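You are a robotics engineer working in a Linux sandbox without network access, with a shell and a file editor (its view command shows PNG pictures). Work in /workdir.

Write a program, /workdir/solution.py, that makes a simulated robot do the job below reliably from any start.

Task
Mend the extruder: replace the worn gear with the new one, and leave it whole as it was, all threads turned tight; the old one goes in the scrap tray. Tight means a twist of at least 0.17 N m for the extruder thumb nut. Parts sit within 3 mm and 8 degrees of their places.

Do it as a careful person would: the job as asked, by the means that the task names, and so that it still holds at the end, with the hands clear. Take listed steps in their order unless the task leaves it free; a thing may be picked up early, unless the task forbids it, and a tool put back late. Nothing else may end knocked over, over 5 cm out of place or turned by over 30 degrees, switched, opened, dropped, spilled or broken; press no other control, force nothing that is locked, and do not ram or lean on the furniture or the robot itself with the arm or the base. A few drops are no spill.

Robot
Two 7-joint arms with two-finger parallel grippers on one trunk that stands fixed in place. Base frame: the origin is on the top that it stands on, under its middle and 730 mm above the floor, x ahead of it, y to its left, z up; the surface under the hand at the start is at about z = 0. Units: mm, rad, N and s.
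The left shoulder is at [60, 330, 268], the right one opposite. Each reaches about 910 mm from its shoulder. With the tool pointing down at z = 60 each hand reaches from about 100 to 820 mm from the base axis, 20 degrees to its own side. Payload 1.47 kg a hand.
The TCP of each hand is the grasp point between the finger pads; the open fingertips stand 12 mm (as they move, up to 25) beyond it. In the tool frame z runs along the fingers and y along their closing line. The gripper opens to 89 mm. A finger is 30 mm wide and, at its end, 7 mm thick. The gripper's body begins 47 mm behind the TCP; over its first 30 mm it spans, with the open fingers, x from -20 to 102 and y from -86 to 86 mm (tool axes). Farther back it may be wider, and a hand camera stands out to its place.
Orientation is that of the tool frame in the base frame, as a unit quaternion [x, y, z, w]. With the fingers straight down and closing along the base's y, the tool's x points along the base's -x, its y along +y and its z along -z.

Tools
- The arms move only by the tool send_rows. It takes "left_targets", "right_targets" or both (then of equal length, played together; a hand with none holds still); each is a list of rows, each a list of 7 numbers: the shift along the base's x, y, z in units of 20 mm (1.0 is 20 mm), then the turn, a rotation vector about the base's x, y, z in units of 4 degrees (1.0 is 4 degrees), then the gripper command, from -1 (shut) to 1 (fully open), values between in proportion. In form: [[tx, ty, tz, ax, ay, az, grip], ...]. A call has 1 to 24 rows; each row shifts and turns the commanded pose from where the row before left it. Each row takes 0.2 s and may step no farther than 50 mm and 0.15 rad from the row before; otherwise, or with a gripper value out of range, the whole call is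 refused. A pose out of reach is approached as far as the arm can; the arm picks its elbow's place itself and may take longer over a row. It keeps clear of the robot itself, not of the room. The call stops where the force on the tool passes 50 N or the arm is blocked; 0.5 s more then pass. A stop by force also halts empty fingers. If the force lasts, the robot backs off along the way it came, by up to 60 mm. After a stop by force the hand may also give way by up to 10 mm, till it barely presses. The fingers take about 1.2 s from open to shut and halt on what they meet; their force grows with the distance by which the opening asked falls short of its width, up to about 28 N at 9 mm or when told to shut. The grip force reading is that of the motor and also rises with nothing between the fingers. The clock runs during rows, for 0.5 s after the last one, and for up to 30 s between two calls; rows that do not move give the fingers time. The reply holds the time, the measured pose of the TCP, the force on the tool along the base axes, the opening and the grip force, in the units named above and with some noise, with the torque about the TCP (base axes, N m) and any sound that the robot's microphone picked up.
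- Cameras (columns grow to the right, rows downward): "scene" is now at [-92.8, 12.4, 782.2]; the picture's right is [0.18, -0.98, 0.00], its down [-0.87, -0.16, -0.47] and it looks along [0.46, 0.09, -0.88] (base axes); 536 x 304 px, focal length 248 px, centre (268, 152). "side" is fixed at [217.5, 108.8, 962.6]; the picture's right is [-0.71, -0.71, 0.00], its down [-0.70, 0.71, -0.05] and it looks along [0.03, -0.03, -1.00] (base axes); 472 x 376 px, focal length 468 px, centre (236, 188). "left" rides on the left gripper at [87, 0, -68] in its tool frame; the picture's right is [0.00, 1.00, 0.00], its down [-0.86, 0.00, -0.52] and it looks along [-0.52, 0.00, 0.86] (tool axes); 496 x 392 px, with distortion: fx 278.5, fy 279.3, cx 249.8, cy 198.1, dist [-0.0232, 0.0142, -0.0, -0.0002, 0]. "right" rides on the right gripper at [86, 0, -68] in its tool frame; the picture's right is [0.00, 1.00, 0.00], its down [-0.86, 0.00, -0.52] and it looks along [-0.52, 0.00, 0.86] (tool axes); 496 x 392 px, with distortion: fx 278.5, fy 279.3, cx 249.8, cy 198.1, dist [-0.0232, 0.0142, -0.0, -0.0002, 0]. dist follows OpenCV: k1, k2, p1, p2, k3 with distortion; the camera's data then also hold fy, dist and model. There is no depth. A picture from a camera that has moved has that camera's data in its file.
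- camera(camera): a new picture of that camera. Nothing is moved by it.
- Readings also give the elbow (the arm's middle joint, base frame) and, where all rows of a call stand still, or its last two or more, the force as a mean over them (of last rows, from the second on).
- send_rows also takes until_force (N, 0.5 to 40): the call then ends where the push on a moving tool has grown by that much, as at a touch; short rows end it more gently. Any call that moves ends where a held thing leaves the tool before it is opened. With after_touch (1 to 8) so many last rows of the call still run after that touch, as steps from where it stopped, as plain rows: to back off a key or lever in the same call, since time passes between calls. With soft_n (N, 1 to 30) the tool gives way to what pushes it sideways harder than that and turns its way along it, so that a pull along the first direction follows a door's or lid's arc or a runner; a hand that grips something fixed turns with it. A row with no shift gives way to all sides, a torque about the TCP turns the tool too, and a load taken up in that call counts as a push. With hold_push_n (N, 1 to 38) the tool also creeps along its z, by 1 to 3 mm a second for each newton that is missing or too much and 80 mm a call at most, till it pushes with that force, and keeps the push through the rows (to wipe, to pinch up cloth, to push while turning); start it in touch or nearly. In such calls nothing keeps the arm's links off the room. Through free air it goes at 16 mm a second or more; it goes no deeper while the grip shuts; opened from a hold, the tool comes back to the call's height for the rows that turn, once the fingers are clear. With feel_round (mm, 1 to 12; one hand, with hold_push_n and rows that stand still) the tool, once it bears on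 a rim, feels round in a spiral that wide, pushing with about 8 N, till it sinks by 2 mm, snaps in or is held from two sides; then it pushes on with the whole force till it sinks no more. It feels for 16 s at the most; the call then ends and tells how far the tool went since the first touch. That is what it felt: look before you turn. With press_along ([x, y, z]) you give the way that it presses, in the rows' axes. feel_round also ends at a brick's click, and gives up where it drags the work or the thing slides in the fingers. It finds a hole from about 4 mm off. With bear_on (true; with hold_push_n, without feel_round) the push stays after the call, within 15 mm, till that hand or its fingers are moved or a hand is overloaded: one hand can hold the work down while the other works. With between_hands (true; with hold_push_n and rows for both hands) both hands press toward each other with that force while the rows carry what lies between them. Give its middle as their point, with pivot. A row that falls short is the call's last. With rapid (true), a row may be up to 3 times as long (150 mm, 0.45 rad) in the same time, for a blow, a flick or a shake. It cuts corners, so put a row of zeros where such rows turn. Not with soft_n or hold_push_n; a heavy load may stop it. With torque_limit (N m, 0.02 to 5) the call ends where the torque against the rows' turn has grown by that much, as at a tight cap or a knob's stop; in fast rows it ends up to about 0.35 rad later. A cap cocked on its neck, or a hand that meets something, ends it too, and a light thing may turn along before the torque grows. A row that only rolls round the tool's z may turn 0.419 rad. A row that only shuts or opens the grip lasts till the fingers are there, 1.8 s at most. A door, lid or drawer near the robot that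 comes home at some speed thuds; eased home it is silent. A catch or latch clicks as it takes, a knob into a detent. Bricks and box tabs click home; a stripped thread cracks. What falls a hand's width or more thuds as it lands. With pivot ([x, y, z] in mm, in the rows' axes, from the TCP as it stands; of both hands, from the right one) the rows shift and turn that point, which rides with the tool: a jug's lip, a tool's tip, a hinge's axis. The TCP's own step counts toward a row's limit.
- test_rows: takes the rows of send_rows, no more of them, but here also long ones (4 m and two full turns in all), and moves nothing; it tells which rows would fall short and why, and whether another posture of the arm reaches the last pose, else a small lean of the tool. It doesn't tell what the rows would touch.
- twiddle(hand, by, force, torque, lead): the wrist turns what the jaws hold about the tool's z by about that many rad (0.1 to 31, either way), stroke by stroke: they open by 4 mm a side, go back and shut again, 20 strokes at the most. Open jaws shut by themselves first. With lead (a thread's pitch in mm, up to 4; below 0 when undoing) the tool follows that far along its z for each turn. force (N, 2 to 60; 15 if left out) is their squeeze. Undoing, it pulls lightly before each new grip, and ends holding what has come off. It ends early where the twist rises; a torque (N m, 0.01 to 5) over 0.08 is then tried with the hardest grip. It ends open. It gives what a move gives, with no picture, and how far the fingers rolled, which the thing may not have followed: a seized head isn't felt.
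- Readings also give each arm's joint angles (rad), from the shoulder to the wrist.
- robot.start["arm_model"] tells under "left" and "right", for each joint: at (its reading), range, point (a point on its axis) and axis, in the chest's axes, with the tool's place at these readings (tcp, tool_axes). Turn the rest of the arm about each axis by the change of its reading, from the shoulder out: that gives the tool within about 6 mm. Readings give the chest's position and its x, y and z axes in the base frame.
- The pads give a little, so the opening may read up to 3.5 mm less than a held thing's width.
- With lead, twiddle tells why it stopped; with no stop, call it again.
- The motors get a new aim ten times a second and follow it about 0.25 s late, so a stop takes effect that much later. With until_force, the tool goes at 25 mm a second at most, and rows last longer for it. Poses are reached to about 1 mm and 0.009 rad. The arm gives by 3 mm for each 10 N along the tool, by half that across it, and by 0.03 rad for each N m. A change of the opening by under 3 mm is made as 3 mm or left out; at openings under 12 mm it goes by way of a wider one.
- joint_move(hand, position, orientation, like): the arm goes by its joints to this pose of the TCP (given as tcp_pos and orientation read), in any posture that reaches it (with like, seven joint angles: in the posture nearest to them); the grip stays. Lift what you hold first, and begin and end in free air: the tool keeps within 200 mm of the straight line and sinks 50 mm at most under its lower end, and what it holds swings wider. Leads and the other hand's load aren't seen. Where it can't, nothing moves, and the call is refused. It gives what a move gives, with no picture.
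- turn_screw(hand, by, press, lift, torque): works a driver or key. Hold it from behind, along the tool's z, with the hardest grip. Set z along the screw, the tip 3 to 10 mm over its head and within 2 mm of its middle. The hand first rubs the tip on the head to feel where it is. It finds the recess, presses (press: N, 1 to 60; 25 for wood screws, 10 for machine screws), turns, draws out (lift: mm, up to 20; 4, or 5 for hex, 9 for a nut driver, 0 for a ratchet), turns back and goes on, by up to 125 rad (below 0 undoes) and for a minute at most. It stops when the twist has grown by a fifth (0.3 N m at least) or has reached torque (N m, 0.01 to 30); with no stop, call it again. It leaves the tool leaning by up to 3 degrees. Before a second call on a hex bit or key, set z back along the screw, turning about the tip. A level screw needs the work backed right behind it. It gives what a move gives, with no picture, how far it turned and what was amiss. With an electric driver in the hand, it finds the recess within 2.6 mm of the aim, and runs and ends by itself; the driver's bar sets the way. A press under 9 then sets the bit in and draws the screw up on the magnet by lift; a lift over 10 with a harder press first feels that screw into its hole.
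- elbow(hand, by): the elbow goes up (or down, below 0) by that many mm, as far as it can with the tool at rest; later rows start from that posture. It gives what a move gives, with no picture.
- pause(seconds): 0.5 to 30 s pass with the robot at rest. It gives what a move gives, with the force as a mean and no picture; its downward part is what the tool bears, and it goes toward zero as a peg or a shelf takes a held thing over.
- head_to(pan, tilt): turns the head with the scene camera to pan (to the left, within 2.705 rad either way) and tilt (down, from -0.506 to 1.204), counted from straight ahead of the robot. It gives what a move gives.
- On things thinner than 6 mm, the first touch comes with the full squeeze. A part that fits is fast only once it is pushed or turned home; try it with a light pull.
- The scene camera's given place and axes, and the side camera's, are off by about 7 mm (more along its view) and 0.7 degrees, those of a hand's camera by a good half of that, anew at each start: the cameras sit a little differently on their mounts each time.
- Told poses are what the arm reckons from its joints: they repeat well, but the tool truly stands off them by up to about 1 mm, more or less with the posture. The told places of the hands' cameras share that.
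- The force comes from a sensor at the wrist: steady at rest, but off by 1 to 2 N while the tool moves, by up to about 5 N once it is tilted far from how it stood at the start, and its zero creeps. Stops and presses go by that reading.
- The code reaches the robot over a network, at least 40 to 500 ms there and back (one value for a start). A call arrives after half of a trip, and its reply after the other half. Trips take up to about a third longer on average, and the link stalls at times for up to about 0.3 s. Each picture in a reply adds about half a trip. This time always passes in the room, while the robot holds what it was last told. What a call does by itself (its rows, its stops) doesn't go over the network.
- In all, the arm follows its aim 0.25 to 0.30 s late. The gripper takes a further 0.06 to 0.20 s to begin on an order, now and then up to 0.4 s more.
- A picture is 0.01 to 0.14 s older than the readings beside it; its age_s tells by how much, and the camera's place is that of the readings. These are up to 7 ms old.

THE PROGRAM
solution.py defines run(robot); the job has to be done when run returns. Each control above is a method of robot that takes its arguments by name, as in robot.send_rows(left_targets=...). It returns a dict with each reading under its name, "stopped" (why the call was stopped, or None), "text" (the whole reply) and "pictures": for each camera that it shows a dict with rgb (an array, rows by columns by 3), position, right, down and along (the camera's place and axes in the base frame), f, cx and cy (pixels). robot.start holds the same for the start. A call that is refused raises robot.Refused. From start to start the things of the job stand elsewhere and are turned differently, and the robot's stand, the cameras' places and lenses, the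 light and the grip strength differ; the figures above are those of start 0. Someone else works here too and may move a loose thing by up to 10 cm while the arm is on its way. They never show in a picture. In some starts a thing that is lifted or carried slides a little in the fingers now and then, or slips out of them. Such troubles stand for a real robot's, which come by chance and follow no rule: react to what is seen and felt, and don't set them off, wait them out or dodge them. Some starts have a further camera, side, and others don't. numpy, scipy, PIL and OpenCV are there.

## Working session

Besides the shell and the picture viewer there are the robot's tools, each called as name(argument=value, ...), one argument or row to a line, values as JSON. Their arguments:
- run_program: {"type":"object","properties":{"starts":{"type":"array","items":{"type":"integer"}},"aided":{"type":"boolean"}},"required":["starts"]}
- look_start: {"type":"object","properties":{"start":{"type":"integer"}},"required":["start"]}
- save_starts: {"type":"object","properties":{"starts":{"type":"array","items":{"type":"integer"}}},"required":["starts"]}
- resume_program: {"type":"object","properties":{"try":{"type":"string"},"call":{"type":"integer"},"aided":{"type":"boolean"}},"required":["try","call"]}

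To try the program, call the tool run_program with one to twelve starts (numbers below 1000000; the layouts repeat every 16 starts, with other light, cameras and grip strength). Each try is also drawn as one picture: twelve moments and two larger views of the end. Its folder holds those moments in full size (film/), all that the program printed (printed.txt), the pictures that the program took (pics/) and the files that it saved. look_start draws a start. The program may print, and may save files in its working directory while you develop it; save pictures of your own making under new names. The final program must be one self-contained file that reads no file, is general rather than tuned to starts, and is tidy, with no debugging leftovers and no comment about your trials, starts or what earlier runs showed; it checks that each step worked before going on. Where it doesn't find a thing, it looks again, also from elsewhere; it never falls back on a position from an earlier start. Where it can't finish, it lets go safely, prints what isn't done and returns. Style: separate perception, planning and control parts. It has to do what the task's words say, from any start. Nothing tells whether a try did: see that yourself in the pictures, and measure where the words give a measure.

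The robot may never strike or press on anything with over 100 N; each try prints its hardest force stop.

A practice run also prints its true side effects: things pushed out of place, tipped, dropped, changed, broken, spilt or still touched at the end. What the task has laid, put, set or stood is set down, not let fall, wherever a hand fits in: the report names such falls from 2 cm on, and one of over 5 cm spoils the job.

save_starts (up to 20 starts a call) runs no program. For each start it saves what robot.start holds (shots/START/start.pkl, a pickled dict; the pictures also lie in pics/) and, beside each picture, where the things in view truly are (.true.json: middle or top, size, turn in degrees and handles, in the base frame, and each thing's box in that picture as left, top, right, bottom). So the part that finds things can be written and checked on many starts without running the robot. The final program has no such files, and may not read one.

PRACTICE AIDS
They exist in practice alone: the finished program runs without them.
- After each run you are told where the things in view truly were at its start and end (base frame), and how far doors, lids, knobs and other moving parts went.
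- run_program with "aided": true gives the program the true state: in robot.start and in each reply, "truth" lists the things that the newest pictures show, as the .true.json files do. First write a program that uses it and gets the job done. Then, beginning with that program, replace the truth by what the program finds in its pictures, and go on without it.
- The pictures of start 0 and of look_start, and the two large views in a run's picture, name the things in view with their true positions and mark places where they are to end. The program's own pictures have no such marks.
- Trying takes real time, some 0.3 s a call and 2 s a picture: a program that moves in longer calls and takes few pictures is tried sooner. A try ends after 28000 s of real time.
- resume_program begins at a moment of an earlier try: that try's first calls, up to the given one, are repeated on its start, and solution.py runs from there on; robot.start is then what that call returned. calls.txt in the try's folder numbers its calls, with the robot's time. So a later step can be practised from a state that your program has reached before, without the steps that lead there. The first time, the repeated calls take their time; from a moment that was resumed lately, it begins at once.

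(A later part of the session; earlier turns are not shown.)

run_program(
  starts=[48,50,51,53,54,55,57,59,60,61,62,63],
)

```text
start 48: the program ran to its end; ended at 859 s after 468 calls; force stops 0; side effects: none; picture: runs/018_start48/film.png
truly, at the start (base frame, mm): extruder motor middle [279.0, 127.0, 50.0], turned -90.0 degrees; new gear middle [335.0, -52.0, 19.0], turned 71.0 degrees; extruder cover middle [279.0, 127.0, 84.0], turned -90.0 degrees; extruder thumb nut middle [279.0, 163.0, 94.0], turned -90.0 degrees; extruder thumb nut middle [279.0, 91.0, 94.0], turned -90.0 degrees; shaft spinner middle [279.0, 127.0, 98.0], turned -90.0 degrees; scrap top [402.0, -144.0, 13.0], turned -68.0 degrees; scrap tray middle [402.0, -144.0, 20.0], turned -68.0 degrees; spares kit board middle [318.0, -123.0, 9.0], turned -90.0 degrees; fixings kit board middle [298.0, 378.0, 10.0], turned -90.0 degrees; extruder leaflet middle [579.0, 127.0, 133.0], turned -90.0 degrees; teal t-shirt middle [317.0, -378.0, 42.0], its own corners (two of the hem, then the upper outer ends) [[222.0, -388.0, 2.0], [338.0, -365.0, 1.0], [222.0, -452.0, 10.0], [240.0, -314.0, 3.0]], the middle of its top edge [401.0, -430.0, 10.0], 11% lying open
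truly, at the end (base frame, mm): extruder motor middle [279.0, 127.0, 50.0], turned -90.0 degrees; new gear middle [279.0, 127.0, 68.0], turned 118.0 degrees; extruder cover middle [279.0, 127.0, 84.0], turned -90.0 degrees; extruder thumb nut middle [278.0, 163.0, 94.0], turned -50.0 degrees; extruder thumb nut middle [279.0, 91.0, 94.0], turned 24.0 degrees; shaft spinner middle [279.0, 127.0, 98.0], turned -95.0 degrees; worn gear middle [391.0, -148.0, 23.0], turned -151.0 degrees; scrap top [402.0, -144.0, 13.0], turned -68.0 degrees; scrap tray middle [402.0, -144.0, 20.0], turned -68.0 degrees; spares kit board middle [318.0, -123.0, 9.0], turned -90.0 degrees; orange cloth middle [299.0, 609.0, 13.0], its own corners [[205.0, 715.0, 1.0], [213.0, 515.0, 1.0], [399.0, 520.0, 1.0], [372.0, 700.0, 8.0]], 40% lying open; teal t-shirt middle [317.0, -378.0, 42.0], its own corners (two of the hem, then the upper outer ends) [[222.0, -388.0, 2.0], [338.0, -365.0, 1.0], [222.0, -452.0, 10.0], [240.0, -314.0, 3.0]], the middle of its top edge [401.0, -430.0, 10.0], 11% lying open; extruder leaflet middle [579.0, 127.0, 133.0], turned -90.0 degrees; fixings kit board middle [298.0, 378.0, 10.0], turned -90.0 degrees
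Done: find the extruder, the tray and the new gear.
Done: have the new gear standing ready.
Done: take off the spinner.
Done: take off the thumb nut 1.
Done: take off the thumb nut 2.
Done: take off the cover.
Done: put the worn gear in the scrap tray.
Done: fit the new gear.
Done: fit the cover.
The thumb nut 1 is tight at 0.25 N m.
Done: fit the thumb nut 1.
The thumb nut 2 is tight at 0.26 N m.
Done: fit the thumb nut 2.
Done: fit the spinner.
Done: see that the worn gear is still in the tray.
The extruder is mended.

start 50: the program ran to its end; ended at 792 s after 540 calls; force stops 0; side effects: none; picture: runs/018_start50/film.png
truly, at the start (base frame, mm): extruder motor middle [279.0, 127.0, 50.0], turned -90.0 degrees; new gear middle [342.0, 3.0, 8.0], turned -2.0 degrees; extruder cover middle [279.0, 127.0, 84.0], turned -90.0 degrees; extruder thumb nut middle [279.0, 163.0, 94.0], turned -90.0 degrees; extruder thumb nut middle [279.0, 91.0, 94.0], turned -90.0 degrees; shaft spinner middle [279.0, 127.0, 98.0], turned -90.0 degrees; scrap top [307.0, -117.0, 13.0], turned -165.0 degrees; extruder leaflet middle [579.0, 127.0, 133.0], turned -90.0 degrees; fixings kit board middle [298.0, 378.0, 10.0], turned -90.0 degrees; scrap tray middle [307.0, -117.0, 20.0], turned -165.0 degrees; spares kit board middle [318.0, -123.0, 9.0], turned -90.0 degrees; teal t-shirt middle [317.0, -378.0, 42.0], its own corners (two of the hem, then the upper outer ends) [[222.0, -388.0, 2.0], [338.0, -365.0, 1.0], [222.0, -452.0, 10.0], [240.0, -314.0, 3.0]], the middle of its top edge [401.0, -430.0, 10.0], 11% lying open; orange cloth middle [299.0, 609.0, 13.0], its own corners [[205.0, 715.0, 1.0], [213.0, 515.0, 1.0], [399.0, 520.0, 1.0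], [372.0, 700.0, 8.0]], 40% lying open; red parts tray middle [827.0, 502.0, 143.0], turned -135.0 degrees
truly, at the end (base frame, mm): extruder motor middle [278.0, 127.0, 50.0], turned -90.0 degrees; new gear middle [278.0, 126.0, 68.0], turned -38.0 degrees; extruder cover middle [278.0, 127.0, 84.0], turned -90.0 degrees; extruder thumb nut middle [278.0, 163.0, 94.0], turned 22.0 degrees; extruder thumb nut middle [278.0, 91.0, 94.0], turned -139.0 degrees; shaft spinner middle [278.0, 127.0, 98.0], turned -89.0 degrees; worn gear middle [308.0, -121.0, 23.0], turned -90.0 degrees; scrap top [307.0, -117.0, 13.0], turned -165.0 degrees; scrap tray middle [307.0, -117.0, 20.0], turned -165.0 degrees; spares kit board middle [318.0, -123.0, 9.0], turned -90.0 degrees; orange cloth middle [299.0, 609.0, 13.0], its own corners [[205.0, 715.0, 1.0], [213.0, 515.0, 1.0], [399.0, 520.0, 1.0], [372.0, 700.0, 8.0]], 40% lying open; teal t-shirt middle [317.0, -378.0, 42.0], its own corners (two of the hem, then the upper outer ends) [[222.0, -388.0, 2.0], [338.0, -365.0, 1.0], [222.0, -452.0, 10.0], [240.0, -314.0, 3.0]], the middle of its top edge [401.0, -430.0, 10.0], 11% lying open; fixings kit board middle [298.0, 378.0, 10.0], turned -90.0 degrees; extruder leaflet middle [579.0, 127.0, 133.0], turned -90.0 degrees
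Done: find the extruder, the tray and the new gear.
Done: have the new gear standing ready.
Done: take off the spinner.
Done: take off the thumb nut 1.
Done: take off the thumb nut 2.
Done: take off the cover.
Done: put the worn gear in the scrap tray.
Done: fit the new gear.
Done: fit the cover.
The thumb nut 1 is tight at 0.24 N m.
Done: fit the thumb nut 1.
The thumb nut 2 is tight at 0.27 N m.
Done: fit the thumb nut 2.
Done: fit the spinner.
Done: see that the worn gear is still in the tray.
The extruder is mended.

start 51: the program ran to its end; ended at 711 s after 461 calls; force stops 0; side effects: none; picture: runs/018_start51/film.png
truly, at the start (base frame, mm): extruder motor middle [279.0, 142.0, 50.0], turned -85.0 degrees; new gear middle [393.0, -148.0, 19.0], turned -163.0 degrees; extruder cover middle [279.0, 142.0, 84.0], turned -85.0 degrees; extruder thumb nut middle [276.0, 178.0, 94.0], turned -85.0 degrees; extruder thumb nut middle [282.0, 106.0, 94.0], turned -85.0 degrees; shaft spinner middle [279.0, 142.0, 98.0], turned -85.0 degrees; scrap top [302.0, -105.0, 13.0], turned 7.0 degrees; extruder leaflet middle [578.0, 170.0, 133.0], turned -85.0 degrees; fixings kit board middle [300.0, 377.0, 10.0], turned -59.0 degrees; scrap tray middle [302.0, -105.0, 20.0], turned 7.0 degrees; spares kit board middle [326.0, -119.0, 9.0], turned -94.0 degrees
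truly, at the end (base frame, mm): extruder motor middle [279.0, 142.0, 50.0], turned -85.0 degrees; new gear middle [279.0, 141.0, 68.0], turned -85.0 degrees; extruder cover middle [279.0, 142.0, 84.0], turned -85.0 degrees; extruder thumb nut middle [276.0, 178.0, 94.0], turned 41.0 degrees; extruder thumb nut middle [283.0, 106.0, 94.0], turned 43.0 degrees; shaft spinner middle [279.0, 142.0, 98.0], turned -84.0 degrees; worn gear middle [302.0, -109.0, 23.0], turned -90.0 degrees; scrap top [302.0, -105.0, 13.0], turned 7.0 degrees; scrap tray middle [302.0, -105.0, 20.0], turned 7.0 degrees; spares kit board middle [326.0, -119.0, 9.0], turned -94.0 degrees; orange cloth middle [299.0, 609.0, 13.0], its own corners [[205.0, 715.0, 1.0], [213.0, 515.0, 1.0], [399.0, 520.0, 1.0], [372.0, 700.0, 8.0]], 40% lying open; teal t-shirt middle [317.0, -378.0, 42.0], its own corners (two of the hem, then the upper outer ends) [[222.0, -388.0, 2.0], [338.0, -365.0, 1.0], [222.0, -452.0, 10.0], [240.0, -314.0, 3.0]], the middle of its top edge [401.0, -430.0, 10.0], 11% lying open; fixings kit board middle [300.0, 377.0, 10.0], turned -59.0 degrees; extruder leaflet middle [578.0, 170.0, 133.0], turned -85.0 degrees
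Done: find the extruder, the tray and the new gear.
Done: have the new gear standing ready.
Done: take off the spinner.
Done: take off the thumb nut 1.
Done: take off the thumb nut 2.
Done: take off the cover.
Done: put the worn gear in the scrap tray.
Done: fit the new gear.
Done: fit the cover.
The thumb nut 1 is tight at 0.24 N m.
Done: fit the thumb nut 1.
The thumb nut 2 is tight at 0.26 N m.
Done: fit the thumb nut 2.
Done: fit the spinner.
Done: see that the worn gear is still in the tray.
The extruder is mended.

start 53: the program ran to its end; ended at 893 s after 701 calls; force stops 0; side effects: none; picture: runs/018_start53/film.png
truly, at the start (base frame, mm): extruder motor middle [279.0, 127.0, 50.0], turned -90.0 degrees; new gear middle [228.0, 11.0, 8.0], turned -166.0 degrees; extruder cover middle [279.0, 127.0, 84.0], turned -90.0 degrees; extruder thumb nut middle [279.0, 163.0, 94.0], turned -90.0 degrees; extruder thumb nut middle [279.0, 91.0, 94.0], turned -90.0 degrees; shaft spinner middle [279.0, 127.0, 98.0], turned -90.0 degrees; scrap top [396.0, -113.0, 13.0], turned -38.0 degrees; scrap tray middle [396.0, -113.0, 20.0], turned -38.0 degrees; extruder leaflet middle [579.0, 127.0, 133.0], turned -90.0 degrees; spares kit board middle [318.0, -123.0, 9.0], turned -90.0 degrees; fixings kit board middle [288.0, 362.0, 10.0], turned -62.0 degrees; teal t-shirt middle [317.0, -378.0, 42.0], its own corners (two of the hem, then the upper outer ends) [[222.0, -388.0, 2.0], [338.0, -365.0, 1.0], [222.0, -452.0, 10.0], [240.0, -314.0, 3.0]], the middle of its top edge [401.0, -430.0, 10.0], 11% lying open
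truly, at the end (base frame, mm): extruder motor middle [278.0, 126.0, 50.0], turned -90.0 degrees; new gear middle [278.0, 126.0, 68.0], turned -143.0 degrees; extruder cover middle [278.0, 126.0, 84.0], turned -90.0 degrees; extruder thumb nut middle [278.0, 162.0, 94.0], turned 99.0 degrees; extruder thumb nut middle [279.0, 90.0, 94.0], turned 12.0 degrees; shaft spinner middle [278.0, 126.0, 98.0], turned -89.0 degrees; worn gear middle [394.0, -116.0, 23.0], turned -122.0 degrees; scrap top [396.0, -113.0, 13.0], turned -38.0 degrees; scrap tray middle [396.0, -113.0, 20.0], turned -38.0 degrees; spares kit board middle [318.0, -123.0, 9.0], turned -90.0 degrees; orange cloth middle [299.0, 609.0, 13.0], its own corners [[205.0, 715.0, 1.0], [213.0, 515.0, 1.0], [399.0, 520.0, 1.0], [372.0, 700.0, 8.0]], 40% lying open; extruder leaflet middle [579.0, 127.0, 133.0], turned -90.0 degrees; teal t-shirt middle [317.0, -378.0, 42.0], its own corners (two of the hem, then the upper outer ends) [[222.0, -388.0, 2.0], [338.0, -365.0, 1.0], [222.0, -452.0, 10.0], [240.0, -314.0, 3.0]], the middle of its top edge [401.0, -430.0, 10.0], 11% lying open; fixings kit board middle [288.0, 362.0, 10.0], turned -62.0 degrees
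Done: find the extruder, the tray and the new gear.
Setback: the new gear was not where it had been.
Setback: the new gear was not where it had been.
Setback: the new gear was not where it had been.
Setback: the new gear was not where it had been.
Setback: the new gear was not where it had been.
Done: have the new gear standing ready.
Done: take off the spinner.
Done: take off the thumb nut 1.
Done: take off the thumb nut 2.
Done: take off the cover.
Done: put the worn gear in the scrap tray.
Done: fit the new gear.
Done: fit the cover.
The thumb nut 1 is tight at 0.26 N m.
Done: fit the thumb nut 1.
The thumb nut 2 is tight at 0.25 N m.
Done: fit the thumb nut 2.
Done: fit the spinner.
Done: see that the worn gear is still in the tray.
The extruder is mended.

start 54: the program ran to its end; ended at 685 s after 518 calls; force stops 0; side effects: none; picture: runs/018_start54/film.png
truly, at the start (base frame, mm): extruder motor middle [151.0, 51.0, 50.0], turned -73.0 degrees; new gear middle [244.0, -21.0, 19.0], turned 26.0 degrees; extruder cover middle [151.0, 51.0, 84.0], turned -73.0 degrees; extruder thumb nut middle [140.0, 85.0, 94.0], turned -73.0 degrees; extruder thumb nut middle [161.0, 16.0, 94.0], turned -73.0 degrees; shaft spinner middle [151.0, 51.0, 98.0], turned -73.0 degrees; scrap top [313.0, -82.0, 13.0], turned -48.0 degrees; scrap tray middle [313.0, -82.0, 20.0], turned -48.0 degrees; spares kit board middle [318.0, -123.0, 9.0], turned -90.0 degrees; extruder leaflet middle [607.0, 123.0, 133.0], turned -108.0 degrees; fixings kit board middle [315.0, 355.0, 10.0], turned -91.0 degrees; teal t-shirt middle [317.0, -378.0, 42.0], its own corners (two of the hem, then the upper outer ends) [[222.0, -388.0, 2.0], [338.0, -365.0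, 1.0], [222.0, -452.0, 10.0], [240.0, -314.0, 3.0]], the middle of its top edge [401.0, -430.0, 10.0], 11% lying open
truly, at the end (base frame, mm): extruder motor middle [151.0, 51.0, 50.0], turned -73.0 degrees; new gear middle [151.0, 50.0, 68.0], turned 30.0 degrees; extruder cover middle [151.0, 50.0, 84.0], turned -73.0 degrees; extruder thumb nut middle [140.0, 85.0, 94.0], turned 56.0 degrees; extruder thumb nut middle [161.0, 16.0, 94.0], turned 25.0 degrees; shaft spinner middle [151.0, 51.0, 98.0], turned -74.0 degrees; worn gear middle [310.0, -84.0, 23.0], turned -120.0 degrees; scrap top [313.0, -82.0, 13.0], turned -48.0 degrees; scrap tray middle [313.0, -82.0, 20.0], turned -48.0 degrees; spares kit board middle [318.0, -123.0, 9.0], turned -90.0 degrees; orange cloth middle [299.0, 609.0, 13.0], its own corners [[205.0, 715.0, 1.0], [213.0, 515.0, 1.0], [399.0, 520.0, 1.0], [372.0, 700.0, 8.0]], 40% lying open; teal t-shirt middle [317.0, -378.0, 42.0], its own corners (two of the hem, then the upper outer ends) [[222.0, -388.0, 2.0], [338.0, -365.0, 1.0], [222.0, -452.0, 10.0], [240.0, -314.0, 3.0]], the middle of its top edge [401.0, -430.0, 10.0], 11% lying open; extruder leaflet middle [607.0, 123.0, 133.0], turned -108.0 degrees; fixings kit board middle [315.0, 355.0, 10.0], turned -91.0 degrees
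Done: find the extruder, the tray and the new gear.
Done: have the new gear standing ready.
Done: take off the spinner.
Done: take off the thumb nut 1.
Done: take off the thumb nut 2.
Done: take off the cover.
Done: put the worn gear in the scrap tray.
Done: fit the new gear.
Done: fit the cover.
The thumb nut 1 is tight at 0.26 N m.
Done: fit the thumb nut 1.
Setback: the thumb nut 2 was not where it had been.
The thumb nut 2 is tight at 0.25 N m.
Done: fit the thumb nut 2.
Done: fit the spinner.
Done: see that the worn gear is still in the tray.
The extruder is mended.

start 55: the program ran to its end; ended at 725 s after 535 calls; force stops 0; side effects: none; picture: runs/018_start55/film.png
truly, at the start (base frame, mm): extruder motor middle [279.0, 127.0, 50.0], turned -90.0 degrees; new gear middle [253.0, 4.0, 8.0], turned -175.0 degrees; extruder cover middle [279.0, 127.0, 84.0], turned -90.0 degrees; extruder thumb nut middle [279.0, 163.0, 94.0], turned -90.0 degrees; extruder thumb nut middle [279.0, 91.0, 94.0], turned -90.0 degrees; shaft spinner middle [279.0, 127.0, 98.0], turned -90.0 degrees; scrap top [384.0, -104.0, 13.0], turned 116.0 degrees; extruder leaflet middle [579.0, 127.0, 133.0], turned -90.0 degrees; fixings kit board middle [298.0, 378.0, 10.0], turned -90.0 degrees; scrap tray middle [384.0, -104.0, 20.0], turned 116.0 degrees; spares kit board middle [318.0, -123.0, 9.0], turned -90.0 degrees; orange cloth middle [299.0, 609.0, 13.0], its own corners [[205.0, 715.0, 1.0], [213.0, 515.0, 1.0], [399.0, 520.0, 1.0], [372.0, 700.0, 8.0]], 40% lying open
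truly, at the end (base frame, mm): extruder motor middle [279.0, 124.0, 50.0], turned -90.0 degrees; new gear middle [279.0, 124.0, 68.0], turned -113.0 degrees; extruder cover middle [279.0, 124.0, 84.0], turned -90.0 degrees; extruder thumb nut middle [279.0, 160.0, 94.0], turned 9.0 degrees; extruder thumb nut middle [279.0, 88.0, 94.0], turned 55.0 degrees; shaft spinner middle [279.0, 124.0, 98.0], turned -90.0 degrees; worn gear middle [371.0, -111.0, 23.0], turned -150.0 degrees; scrap top [384.0, -104.0, 13.0], turned 116.0 degrees; scrap tray middle [384.0, -104.0, 20.0], turned 116.0 degrees; spares kit board middle [318.0, -123.0, 9.0], turned -90.0 degrees; orange cloth middle [299.0, 609.0, 13.0], its own corners [[205.0, 715.0, 1.0], [213.0, 515.0, 1.0], [399.0, 520.0, 1.0], [372.0, 700.0, 8.0]], 40% lying open; extruder leaflet middle [579.0, 127.0, 133.0], turned -90.0 degrees; teal t-shirt middle [317.0, -378.0, 42.0], its own corners (two of the hem, then the upper outer ends) [[222.0, -388.0, 2.0], [338.0, -365.0, 1.0], [222.0, -452.0, 10.0], [240.0, -314.0, 3.0]], the middle of its top edge [401.0, -430.0, 10.0], 11% lying open; fixings kit board middle [298.0, 378.0, 10.0], turned -90.0 degrees
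Done: find the extruder, the tray and the new gear.
Setback: the new gear was not where it had been.
Done: have the new gear standing ready.
Done: take off the spinner.
Done: take off the thumb nut 1.
Done: take off the thumb nut 2.
Done: take off the cover.
Done: put the worn gear in the scrap tray.
Done: fit the new gear.
Done: fit the cover.
The thumb nut 1 is tight at 0.24 N m.
Done: fit the thumb nut 1.
The thumb nut 2 is tight at 0.26 N m.
Done: fit the thumb nut 2.
Done: fit the spinner.
Done: see that the worn gear is still in the tray.
The extruder is mended.

start 57: the program ran to its end; ended at 864 s after 640 calls; force stops 0; side effects: none; picture: runs/018_start57/film.png
truly, at the start (base frame, mm): extruder motor middle [279.0, 127.0, 50.0], turned -90.0 degrees; new gear middle [311.0, -40.0, 19.0], turned -47.0 degrees; extruder cover middle [279.0, 127.0, 84.0], turned -90.0 degrees; extruder thumb nut middle [279.0, 163.0, 94.0], turned -90.0 degrees; extruder thumb nut middle [279.0, 91.0, 94.0], turned -90.0 degrees; shaft spinner middle [279.0, 127.0, 98.0], turned -90.0 degrees; scrap top [295.0, -117.0, 13.0], turned -47.0 degrees; extruder leaflet middle [579.0, 127.0, 133.0], turned -90.0 degrees; scrap tray middle [295.0, -117.0, 20.0], turned -47.0 degrees; spares kit board middle [318.0, -123.0, 9.0], turned -90.0 degrees; fixings kit board middle [298.0, 378.0, 10.0], turned -90.0 degrees; red parts tray middle [827.0, 502.0, 143.0], turned -135.0 degrees; orange cloth middle [299.0, 609.0, 13.0], its own corners [[205.0, 715.0, 1.0], [213.0, 515.0, 1.0], [399.0, 520.0, 1.0], [372.0, 700.0, 8.0]], 40% lying open; teal t-shirt middle [317.0, -378.0, 42.0], its own corners (two of the hem, then the upper outer ends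) [[222.0, -388.0, 2.0], [338.0, -365.0, 1.0], [222.0, -452.0, 10.0], [240.0, -314.0, 3.0]], the middle of its top edge [401.0, -430.0, 10.0], 11% lying open
truly, at the end (base frame, mm): extruder motor middle [278.0, 127.0, 50.0], turned -90.0 degrees; new gear middle [278.0, 127.0, 68.0], turned -2.0 degrees; extruder cover middle [278.0, 127.0, 84.0], turned -90.0 degrees; extruder thumb nut middle [278.0, 163.0, 94.0], turned 145.0 degrees; extruder thumb nut middle [278.0, 91.0, 94.0], turned 55.0 degrees; shaft spinner middle [278.0, 127.0, 98.0], turned -89.0 degrees; worn gear middle [293.0, -118.0, 23.0], turned -119.0 degrees; scrap top [295.0, -117.0, 13.0], turned -47.0 degrees; scrap tray middle [295.0, -117.0, 20.0], turned -47.0 degrees; spares kit board middle [318.0, -123.0, 9.0], turned -90.0 degrees; orange cloth middle [299.0, 609.0, 13.0], its own corners [[205.0, 715.0, 1.0], [213.0, 515.0, 1.0], [399.0, 520.0, 1.0], [372.0, 700.0, 8.0]], 40% lying open; teal t-shirt middle [317.0, -378.0, 42.0], its own corners (two of the hem, then the upper outer ends) [[222.0, -388.0, 2.0], [338.0, -365.0, 1.0], [222.0, -452.0, 10.0], [240.0, -314.0, 3.0]], the middle of its top edge [401.0, -430.0, 10.0], 11% lying open; fixings kit board middle [298.0, 378.0, 10.0], turned -90.0 degrees; extruder leaflet middle [579.0, 127.0, 133.0], turned -90.0 degrees
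Done: find the extruder, the tray and the new gear.
Done: have the new gear standing ready.
Done: take off the spinner.
Done: take off the thumb nut 1.
Done: take off the thumb nut 2.
Done: take off the cover.
Done: put the worn gear in the scrap tray.
Done: fit the new gear.
Done: fit the cover.
The thumb nut 1 is tight at 0.26 N m.
Done: fit the thumb nut 1.
Setback: the thumb nut 2 was not where it had been.
The thumb nut 2 is tight at 0.26 N m.
Done: fit the thumb nut 2.
Done: fit the spinner.
Done: see that the worn gear is still in the tray.
The extruder is mended.

start 59: the program ran to its end; ended at 1836 s after 2851 calls; force stops 0; side effects: none; picture: runs/018_start59/film.png
truly, at the start (base frame, mm): extruder motor middle [172.0, 90.0, 50.0], turned -38.0 degrees; new gear middle [431.0, -110.0, 10.0], turned -52.0 degrees; extruder cover middle [172.0, 90.0, 84.0], turned -38.0 degrees; extruder thumb nut middle [143.0, 112.0, 94.0], turned -38.0 degrees; extruder thumb nut middle [200.0, 68.0, 94.0], turned -38.0 degrees; shaft spinner middle [172.0, 90.0, 98.0], turned -38.0 degrees; worn gear middle [172.0, 90.0, 68.0], turned -38.0 degrees; scrap top [265.0, -74.0, 13.0], turned 159.0 degrees; extruder leaflet middle [607.0, 110.0, 133.0], turned -93.0 degrees; fixings kit board middle [312.0, 333.0, 10.0], turned -98.0 degrees; spares kit board middle [318.0, -123.0, 9.0], turned -90.0 degrees; scrap tray middle [265.0, -74.0, 20.0], turned 159.0 degrees; orange cloth middle [299.0, 609.0, 13.0], its own corners [[205.0, 715.0, 1.0], [213.0, 515.0, 1.0], [399.0, 520.0, 1.0], [372.0, 700.0, 8.0]], 40% lying open; teal t-shirt middle [317.0, -378.0, 42.0], its own corners (two of the hem, then the upper outer ends) [[222.0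, -388.0, 2.0], [338.0, -365.0, 1.0], [222.0, -452.0, 10.0], [240.0, -314.0, 3.0]], the middle of its top edge [401.0, -430.0, 10.0], 11% lying open
truly, at the end (base frame, mm): extruder motor middle [172.0, 90.0, 50.0], turned -38.0 degrees; extruder cover middle [173.0, 90.0, 84.0], turned -38.0 degrees; extruder thumb nut middle [144.0, 112.0, 94.0], turned 93.0 degrees; extruder thumb nut middle [201.0, 68.0, 94.0], turned 92.0 degrees; shaft spinner middle [300.0, 150.0, 8.0], turned -59.0 degrees; worn gear middle [265.0, -77.0, 23.0], turned -89.0 degrees; scrap top [265.0, -74.0, 13.0], turned 159.0 degrees; scrap tray middle [265.0, -74.0, 20.0], turned 159.0 degrees; fixings kit board middle [312.0, 333.0, 10.0], turned -98.0 degrees; orange cloth middle [299.0, 609.0, 13.0], its own corners [[205.0, 715.0, 1.0], [213.0, 515.0, 1.0], [399.0, 520.0, 1.0], [372.0, 700.0, 8.0]], 40% lying open; spares kit board middle [318.0, -123.0, 9.0], turned -90.0 degrees
Done: find the extruder, the tray and the new gear.
Done: have the new gear standing ready.
Done: take off the spinner.
Done: take off the thumb nut 1.
Done: take off the thumb nut 2.
Done: take off the cover.
Done: put the worn gear in the scrap tray.
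Done: fit the new gear.
Done: fit the cover.
The thumb nut 1 is tight at 0.25 N m.
Done: fit the thumb nut 1.
The thumb nut 2 is tight at 0.24 N m.
Done: fit the thumb nut 2.
Setback: the right hand finds no clear way to its goal.
Setback: the right hand finds no clear way to its goal.
Setback: the right hand finds no clear way to its goal.
Setback: the right hand finds no clear way to its goal.
Setback: the right hand finds no clear way to its goal.
Setback: the right hand finds no clear way to its goal.
Setback: the right hand finds no clear way to its goal.
Setback: the right hand finds no clear way to its goal.
Setback: the right hand finds no clear way to its goal.
Setback: the right hand finds no clear way to its goal.
Not done: fit the spinner; see that the worn gear is still in the tray.

start 60: the program ran to its end; ended at 878 s after 597 calls; force stops 0; side effects: none; picture: runs/018_start60/film.png
truly, at the start (base frame, mm): extruder motor middle [279.0, 127.0, 50.0], turned -90.0 degrees; new gear middle [203.0, 1.0, 10.0], turned 116.0 degrees; extruder cover middle [279.0, 127.0, 84.0], turned -90.0 degrees; extruder thumb nut middle [279.0, 163.0, 94.0], turned -90.0 degrees; extruder thumb nut middle [279.0, 91.0, 94.0], turned -90.0 degrees; shaft spinner middle [279.0, 127.0, 98.0], turned -90.0 degrees; scrap top [421.0, -125.0, 11.0], turned 101.0 degrees; scrap tray middle [422.0, -125.0, 17.0], turned 101.0 degrees; extruder leaflet middle [579.0, 127.0, 133.0], turned -90.0 degrees; spares kit board middle [318.0, -123.0, 9.0], turned -90.0 degrees; fixings kit board middle [298.0, 378.0, 10.0], turned -90.0 degrees; teal t-shirt middle [317.0, -378.0, 42.0], its own corners (two of the hem, then the upper outer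 ends) [[222.0, -388.0, 2.0], [338.0, -365.0, 1.0], [222.0, -452.0, 10.0], [240.0, -314.0, 3.0]], the middle of its top edge [401.0, -430.0, 10.0], 11% lying open
truly, at the end (base frame, mm): extruder motor middle [279.0, 127.0, 50.0], turned -90.0 degrees; new gear middle [278.0, 128.0, 68.0], turned 57.0 degrees; extruder cover middle [279.0, 127.0, 84.0], turned -89.0 degrees; extruder thumb nut middle [279.0, 163.0, 94.0], turned -37.0 degrees; extruder thumb nut middle [278.0, 91.0, 94.0], turned -52.0 degrees; shaft spinner middle [279.0, 127.0, 98.0], turned -86.0 degrees; worn gear middle [442.0, -153.0, 18.0], turned -103.0 degrees; scrap top [432.0, -128.0, 9.0], turned 91.0 degrees; scrap tray middle [433.0, -128.0, 16.0], turned 91.0 degrees; spares kit board middle [319.0, -121.0, 9.0], turned -91.0 degrees; orange cloth middle [299.0, 609.0, 13.0], its own corners [[205.0, 715.0, 1.0], [213.0, 515.0, 1.0], [399.0, 520.0, 1.0], [372.0, 700.0, 8.0]], 40% lying open; extruder leaflet middle [579.0, 127.0, 133.0], turned -90.0 degrees; teal t-shirt middle [317.0, -378.0, 42.0], its own corners (two of the hem, then the upper outer ends) [[222.0, -388.0, 2.0], [338.0, -365.0, 1.0], [222.0, -452.0, 10.0], [240.0, -314.0, 3.0]], the middle of its top edge [401.0, -430.0, 10.0], 11% lying open; fixings kit board middle [298.0, 378.0, 10.0], turned -90.0 degrees
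Done: find the extruder, the tray and the new gear.
Done: have the new gear standing ready.
Done: take off the spinner.
Done: take off the thumb nut 1.
Done: take off the thumb nut 2.
Done: take off the cover.
Done: put the worn gear in the scrap tray.
Done: fit the new gear.
Done: fit the cover.
Setback: the thumb nut 1 is not between the fingers.
The thumb nut 1 is tight at 0.26 N m.
Done: fit the thumb nut 1.
The thumb nut 2 is tight at 0.25 N m.
Done: fit the thumb nut 2.
Setback: the spinner was not where it had been.
Done: fit the spinner.
Done: see that the worn gear is still in the tray.
The extruder is mended.

start 61: the program ran to its end; ended at 789 s after 503 calls; force stops 0; side effects: none; picture: runs/018_start61/film.png
truly, at the start (base frame, mm): extruder motor middle [279.0, 127.0, 50.0], turned -90.0 degrees; new gear middle [337.0, 4.0, 10.0], turned -24.0 degrees; extruder cover middle [279.0, 127.0, 84.0], turned -90.0 degrees; extruder thumb nut middle [279.0, 163.0, 94.0], turned -90.0 degrees; extruder thumb nut middle [279.0, 91.0, 94.0], turned -90.0 degrees; shaft spinner middle [279.0, 127.0, 98.0], turned -90.0 degrees; scrap top [397.0, -146.0, 13.0], turned 101.0 degrees; extruder leaflet middle [579.0, 127.0, 133.0], turned -90.0 degrees; fixings kit board middle [298.0, 378.0, 10.0], turned -90.0 degrees; scrap tray middle [397.0, -146.0, 20.0], turned 101.0 degrees; spares kit board middle [318.0, -123.0, 9.0], turned -90.0 degrees; orange cloth middle [299.0, 609.0, 13.0], its own corners [[205.0, 715.0, 1.0], [213.0, 515.0, 1.0], [399.0, 520.0, 1.0], [372.0, 700.0, 8.0]], 40% lying open
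truly, at the end (base frame, mm): extruder motor middle [278.0, 126.0, 50.0], turned -90.0 degrees; new gear middle [279.0, 127.0, 68.0], turned -9.0 degrees; extruder cover middle [279.0, 127.0, 84.0], turned -90.0 degrees; extruder thumb nut middle [279.0, 162.0, 94.0], turned 114.0 degrees; extruder thumb nut middle [278.0, 90.0, 94.0], turned 7.0 degrees; shaft spinner middle [278.0, 126.0, 98.0], turned -90.0 degrees; worn gear middle [395.0, -146.0, 23.0], turned -150.0 degrees; scrap top [397.0, -146.0, 13.0], turned 101.0 degrees; scrap tray middle [397.0, -146.0, 20.0], turned 101.0 degrees; spares kit board middle [318.0, -123.0, 9.0], turned -90.0 degrees; orange cloth middle [299.0, 609.0, 13.0], its own corners [[205.0, 715.0, 1.0], [213.0, 515.0, 1.0], [399.0, 520.0, 1.0], [372.0, 700.0, 8.0]], 40% lying open; teal t-shirt middle [317.0, -378.0, 42.0], its own corners (two of the hem, then the upper outer ends) [[222.0, -388.0, 2.0], [338.0, -365.0, 1.0], [222.0, -452.0, 10.0], [240.0, -314.0, 3.0]], the middle of its top edge [401.0, -430.0, 10.0], 11% lying open; extruder leaflet middle [579.0, 127.0, 133.0], turned -90.0 degrees; fixings kit board middle [298.0, 378.0, 10.0], turned -90.0 degrees
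Done: find the extruder, the tray and the new gear.
Done: have the new gear standing ready.
Done: take off the spinner.
Done: take off the thumb nut 1.
Done: take off the thumb nut 2.
Done: take off the cover.
Done: put the worn gear in the scrap tray.
Setback: the new gear slid in the fingers.
Done: fit the new gear.
Done: fit the cover.
The thumb nut 1 is tight at 0.25 N m.
Done: fit the thumb nut 1.
The thumb nut 2 is tight at 0.24 N m.
Done: fit the thumb nut 2.
Done: fit the spinner.
Done: see that the worn gear is still in the tray.
The extruder is mended.

start 62: the program ran to its end; ended at 822 s after 573 calls; force stops 0; side effects: none; picture: runs/018_start62/film.png
truly, at the start (base frame, mm): extruder motor middle [188.0, 143.0, 50.0], turned -139.0 degrees; new gear middle [200.0, -38.0, 10.0], turned -44.0 degrees; extruder cover middle [188.0, 143.0, 84.0], turned -139.0 degrees; extruder thumb nut middle [215.0, 167.0, 94.0], turned -139.0 degrees; extruder thumb nut middle [161.0, 120.0, 94.0], turned -139.0 degrees; shaft spinner middle [188.0, 143.0, 98.0], turned -139.0 degrees; scrap top [342.0, -109.0, 13.0], turned 57.0 degrees; extruder leaflet middle [598.0, 145.0, 133.0], turned -74.0 degrees; fixings kit board middle [298.0, 378.0, 10.0], turned -90.0 degrees; scrap tray middle [342.0, -109.0, 20.0], turned 57.0 degrees; orange cloth middle [299.0, 609.0, 13.0], its own corners [[205.0, 715.0, 1.0], [213.0, 515.0, 1.0], [399.0, 520.0, 1.0], [372.0, 700.0, 8.0]], 40% lying open; spares kit board middle [318.0, -123.0, 9.0], turned -90.0 degrees
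truly, at the end (base frame, mm): extruder motor middle [188.0, 142.0, 50.0], turned -140.0 degrees; new gear middle [188.0, 142.0, 68.0], turned -4.0 degrees; extruder cover middle [187.0, 143.0, 84.0], turned -139.0 degrees; extruder thumb nut middle [215.0, 166.0, 94.0], turned -23.0 degrees; extruder thumb nut middle [161.0, 119.0, 94.0], turned -39.0 degrees; shaft spinner middle [188.0, 142.0, 98.0], turned -137.0 degrees; worn gear middle [339.0, -106.0, 23.0], turned 151.0 degrees; scrap top [342.0, -109.0, 13.0], turned 57.0 degrees; scrap tray middle [342.0, -109.0, 20.0], turned 57.0 degrees; spares kit board middle [318.0, -123.0, 9.0], turned -90.0 degrees; orange cloth middle [299.0, 609.0, 13.0], its own corners [[205.0, 715.0, 1.0], [213.0, 515.0, 1.0], [399.0, 520.0, 1.0], [372.0, 700.0, 8.0]], 40% lying open; teal t-shirt middle [317.0, -378.0, 42.0], its own corners (two of the hem, then the upper outer ends) [[222.0, -388.0, 2.0], [338.0, -365.0, 1.0], [222.0, -452.0, 10.0], [240.0, -314.0, 3.0]], the middle of its top edge [401.0, -430.0, 10.0], 11% lying open; fixings kit board middle [298.0, 378.0, 10.0], turned -90.0 degrees; extruder leaflet middle [598.0, 145.0, 133.0], turned -74.0 degrees
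Done: find the extruder, the tray and the new gear.
Done: have the new gear standing ready.
Done: take off the spinner.
Done: take off the thumb nut 1.
Done: take off the thumb nut 2.
Done: take off the cover.
Done: put the worn gear in the scrap tray.
Done: fit the new gear.
Done: fit the cover.
The thumb nut 1 is tight at 0.26 N m.
Done: fit the thumb nut 1.
The thumb nut 2 is tight at 0.26 N m.
Done: fit the thumb nut 2.
Done: fit the spinner.
Done: see that the worn gear is still in the tray.
The extruder is mended.

start 63: the program ran to its end; ended at 656 s after 477 calls; force stops 0; side effects: none; picture: runs/018_start63/film.png
truly, at the start (base frame, mm): extruder motor middle [157.0, 77.0, 50.0], turned -47.0 degrees; new gear middle [401.0, -71.0, 19.0], turned 75.0 degrees; extruder cover middle [157.0, 77.0, 84.0], turned -47.0 degrees; extruder thumb nut middle [133.0, 103.0, 94.0], turned -47.0 degrees; extruder thumb nut middle [182.0, 50.0, 94.0], turned -47.0 degrees; shaft spinner middle [157.0, 77.0, 98.0], turned -47.0 degrees; scrap top [337.0, -142.0, 13.0], turned 38.0 degrees; fixings kit board middle [286.0, 262.0, 10.0], turned -92.0 degrees; extruder leaflet middle [625.0, 88.0, 133.0], turned -90.0 degrees; scrap tray middle [337.0, -142.0, 20.0], turned 38.0 degrees; spares kit board middle [318.0, -123.0, 9.0], turned -90.0 degrees; teal t-shirt middle [317.0, -378.0, 42.0], its own corners (two of the hem, then the upper outer ends) [[222.0, -388.0, 2.0], [338.0, -365.0, 1.0], [222.0, -452.0, 10.0], [240.0, -314.0, 3.0]], the middle of its top edge [401.0, -430.0, 10.0], 11% lying open
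truly, at the end (base frame, mm): extruder motor middle [158.0, 76.0, 50.0], turned -48.0 degrees; new gear middle [157.0, 76.0, 68.0], turned 86.0 degrees; extruder cover middle [158.0, 76.0, 84.0], turned -48.0 degrees; extruder thumb nut middle [134.0, 103.0, 94.0], turned 19.0 degrees; extruder thumb nut middle [182.0, 49.0, 94.0], turned 80.0 degrees; shaft spinner middle [158.0, 76.0, 98.0], turned -54.0 degrees; worn gear middle [339.0, -145.0, 23.0], turned -60.0 degrees; scrap top [337.0, -142.0, 13.0], turned 38.0 degrees; scrap tray middle [337.0, -142.0, 20.0], turned 38.0 degrees; spares kit board middle [318.0, -123.0, 9.0], turned -90.0 degrees; orange cloth middle [299.0, 609.0, 13.0], its own corners [[205.0, 715.0, 1.0], [213.0, 515.0, 1.0], [399.0, 520.0, 1.0], [372.0, 700.0, 8.0]], 40% lying open; teal t-shirt middle [317.0, -378.0, 42.0], its own corners (two of the hem, then the upper outer ends) [[222.0, -388.0, 2.0], [338.0, -365.0, 1.0], [222.0, -452.0, 10.0], [240.0, -314.0, 3.0]], the middle of its top edge [401.0, -430.0, 10.0], 11% lying open; extruder leaflet middle [625.0, 88.0, 133.0], turned -90.0 degrees
Done: find the extruder, the tray and the new gear.
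Done: have the new gear standing ready.
Done: take off the spinner.
Done: take off the thumb nut 1.
Done: take off the thumb nut 2.
Done: take off the cover.
Done: put the worn gear in the scrap tray.
Done: fit the new gear.
Done: fit the cover.
The thumb nut 1 is tight at 0.24 N m.
Done: fit the thumb nut 1.
The thumb nut 2 is tight at 0.30 N m.
Done: fit the thumb nut 2.
Done: fit the spinner.
Done: see that the worn gear is still in the tray.
The extruder is mended.
```

```bash
cd /workdir
ls runs/018_start59 runs/018_start59/film; ls runs/018_start59/pics | wc -l; awk '{print $4}' runs/018_start59/calls.txt | uniq -c | tail -42 | tr -s ' ' | tr '\n' ';'; echo; grep -v test_rows runs/018_start59/calls.txt | tail -48 | tr '\n' ';'
```

```text
runs/018_start59:
calls.txt
film
film.png
pics
printed.txt
solution.py

runs/018_start59/film:
00_0s.png
01_50s.png
02_95s.png
03_179s.png
04_279s.png
05_427s.png
06_626s.png
07_777s.png
08_955s.png
09_1236s.png
10_1518s.png
11_1836s.png
128
 2 test_rows; 50 send_rows; 1 camera; 1 send_rows; 1 test_rows; 1 send_rows; 1 camera; 1 send_rows; 1 camera; 4 send_rows; 1 camera; 1 send_rows; 1 test_rows; 1 send_rows; 1 camera; 1 send_rows; 1 camera; 2 send_rows; 2 test_rows; 43 send_rows; 1 camera; 1 send_rows; 240 test_rows; 2 send_rows; 240 test_rows; 2 send_rows; 240 test_rows; 2 send_rows; 240 test_rows; 2 send_rows; 240 test_rows; 2 send_rows; 240 test_rows; 2 send_rows; 240 test_rows; 2 send_rows; 240 test_rows; 2 send_rows; 240 test_rows; 2 send_rows; 240 test_rows; 2 send_rows;
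404 704.1 s send_rows;405 705.7 s send_rows;406 709.2 s send_rows;407 710.9 s send_rows;408 714.4 s send_rows;409 716.0 s send_rows;410 719.5 s send_rows;411 721.0 s send_rows;412 724.6 s send_rows;413 726.1 s send_rows;414 729.6 s send_rows;415 731.4 s send_rows;416 732.9 s send_rows;417 737.8 s send_rows;418 739.0 s send_rows;419 740.1 s send_rows;420 741.2 s send_rows;421 742.3 s send_rows;422 743.4 s send_rows;423 744.5 s send_rows;424 745.7 s send_rows;425 746.8 s send_rows;426 748.0 s send_rows;427 749.1 s send_rows;428 750.6 s send_rows;429 752.2 s send_rows;430 752.6 s camera;431 754.0 s send_rows;672 860.7 s send_rows;673 861.8 s send_rows;914 968.4 s send_rows;915 969.6 s send_rows;1156 1075.9 s send_rows;1157 1077.0 s send_rows;1398 1184.0 s send_rows;1399 1185.2 s send_rows;1640 1293.3 s send_rows;1641 1294.4 s send_rows;1882 1401.1 s send_rows;1883 1402.4 s send_rows;2124 1509.4 s send_rows;2125 1510.5 s send_rows;2366 1617.7 s send_rows;2367 1618.9 s send_rows;2608 1726.2 s send_rows;2609 1727.3 s send_rows;2850 1834.4 s send_rows;2851 1835.7 s send_rows;
```

View /workdir/runs/018_start59/film.png

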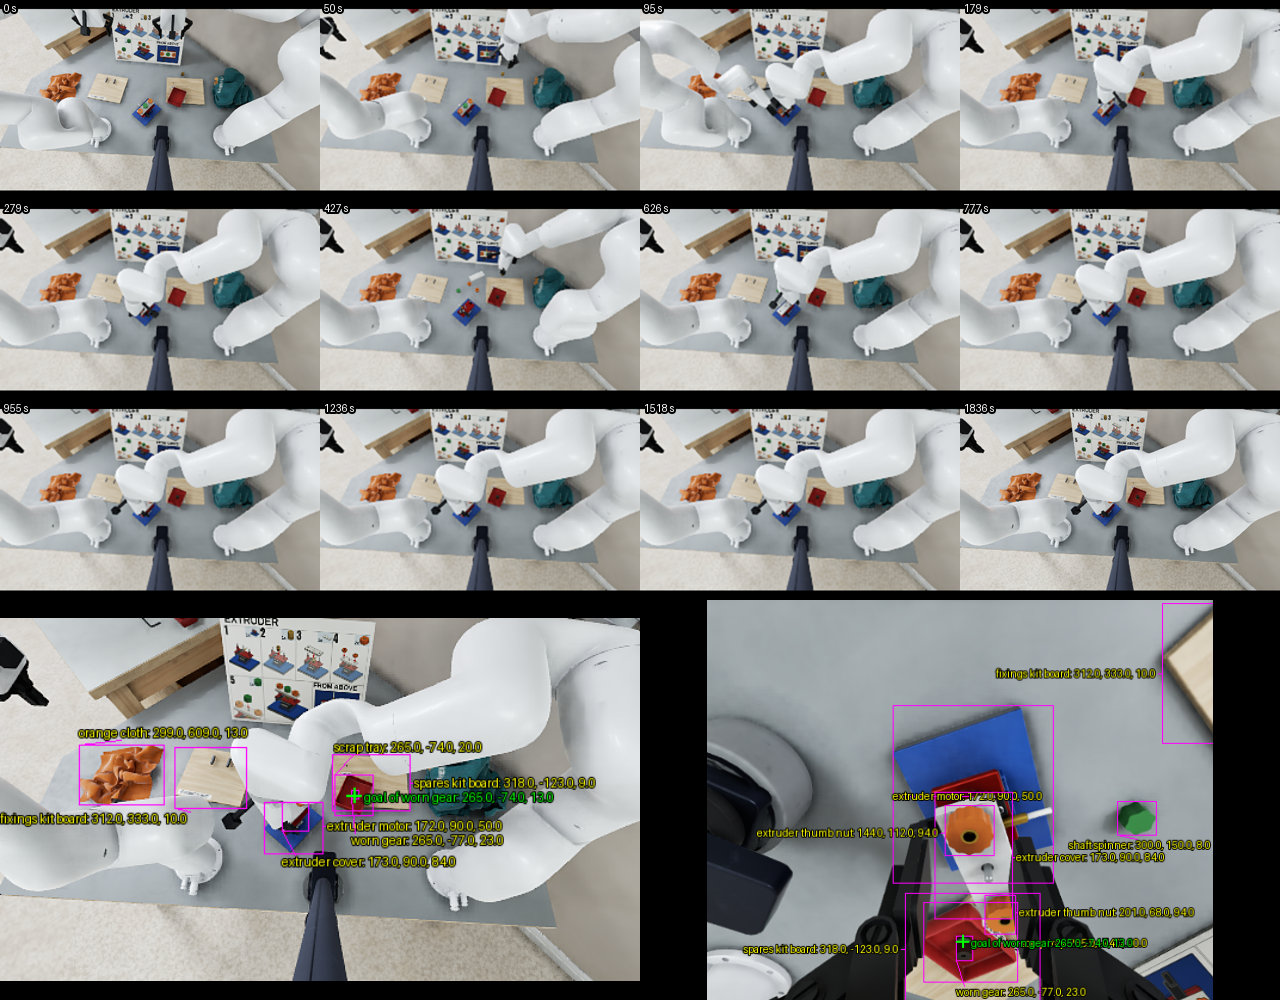

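```bash
cd /workdir; ls; ls runs | tail -30; wc -l src/*; cat build.sh
```

```text
build.sh
dev
m.png
m0.png
m1.png
m2.png
pics
runs
shots
solution.py
src
start0
016_start35
016_start37
016_start38
016_start39
016_start41
016_start43
016_start44
016_start45
016_start46
016_start47
017_start33
017_start34
017_start36
017_start37
017_start39
017_start40
017_start42
017_start46
018_start48
018_start50
018_start51
018_start53
018_start54
018_start55
018_start57
018_start59
018_start60
018_start61
018_start62
018_start63
   16 src/a_head.py
  255 src/b_geometry.py
  264 src/c_vision.py
  315 src/d_scene.py
  234 src/e_plan.py
  215 src/f_arm.py
  152 src/g_scout.py
  345 src/h_fitter.py
   39 src/i_job.py
 1835 total
#!/bin/bash
# usage: build.sh [extra dev files]   (no args: clean program)
cd /workdir
python3 - "$@" <<'P'
import glob,sys
parts=[open(f).read().rstrip('\n') for f in sorted(glob.glob('src/[a-z]_*.py'))+sys.argv[1:]]
s='\n\n\n'.join(parts)+'\n'
compile(s,'solution.py','exec'); open('solution.py','w').write(s); print(s.count('\n'),'lines')
P
```

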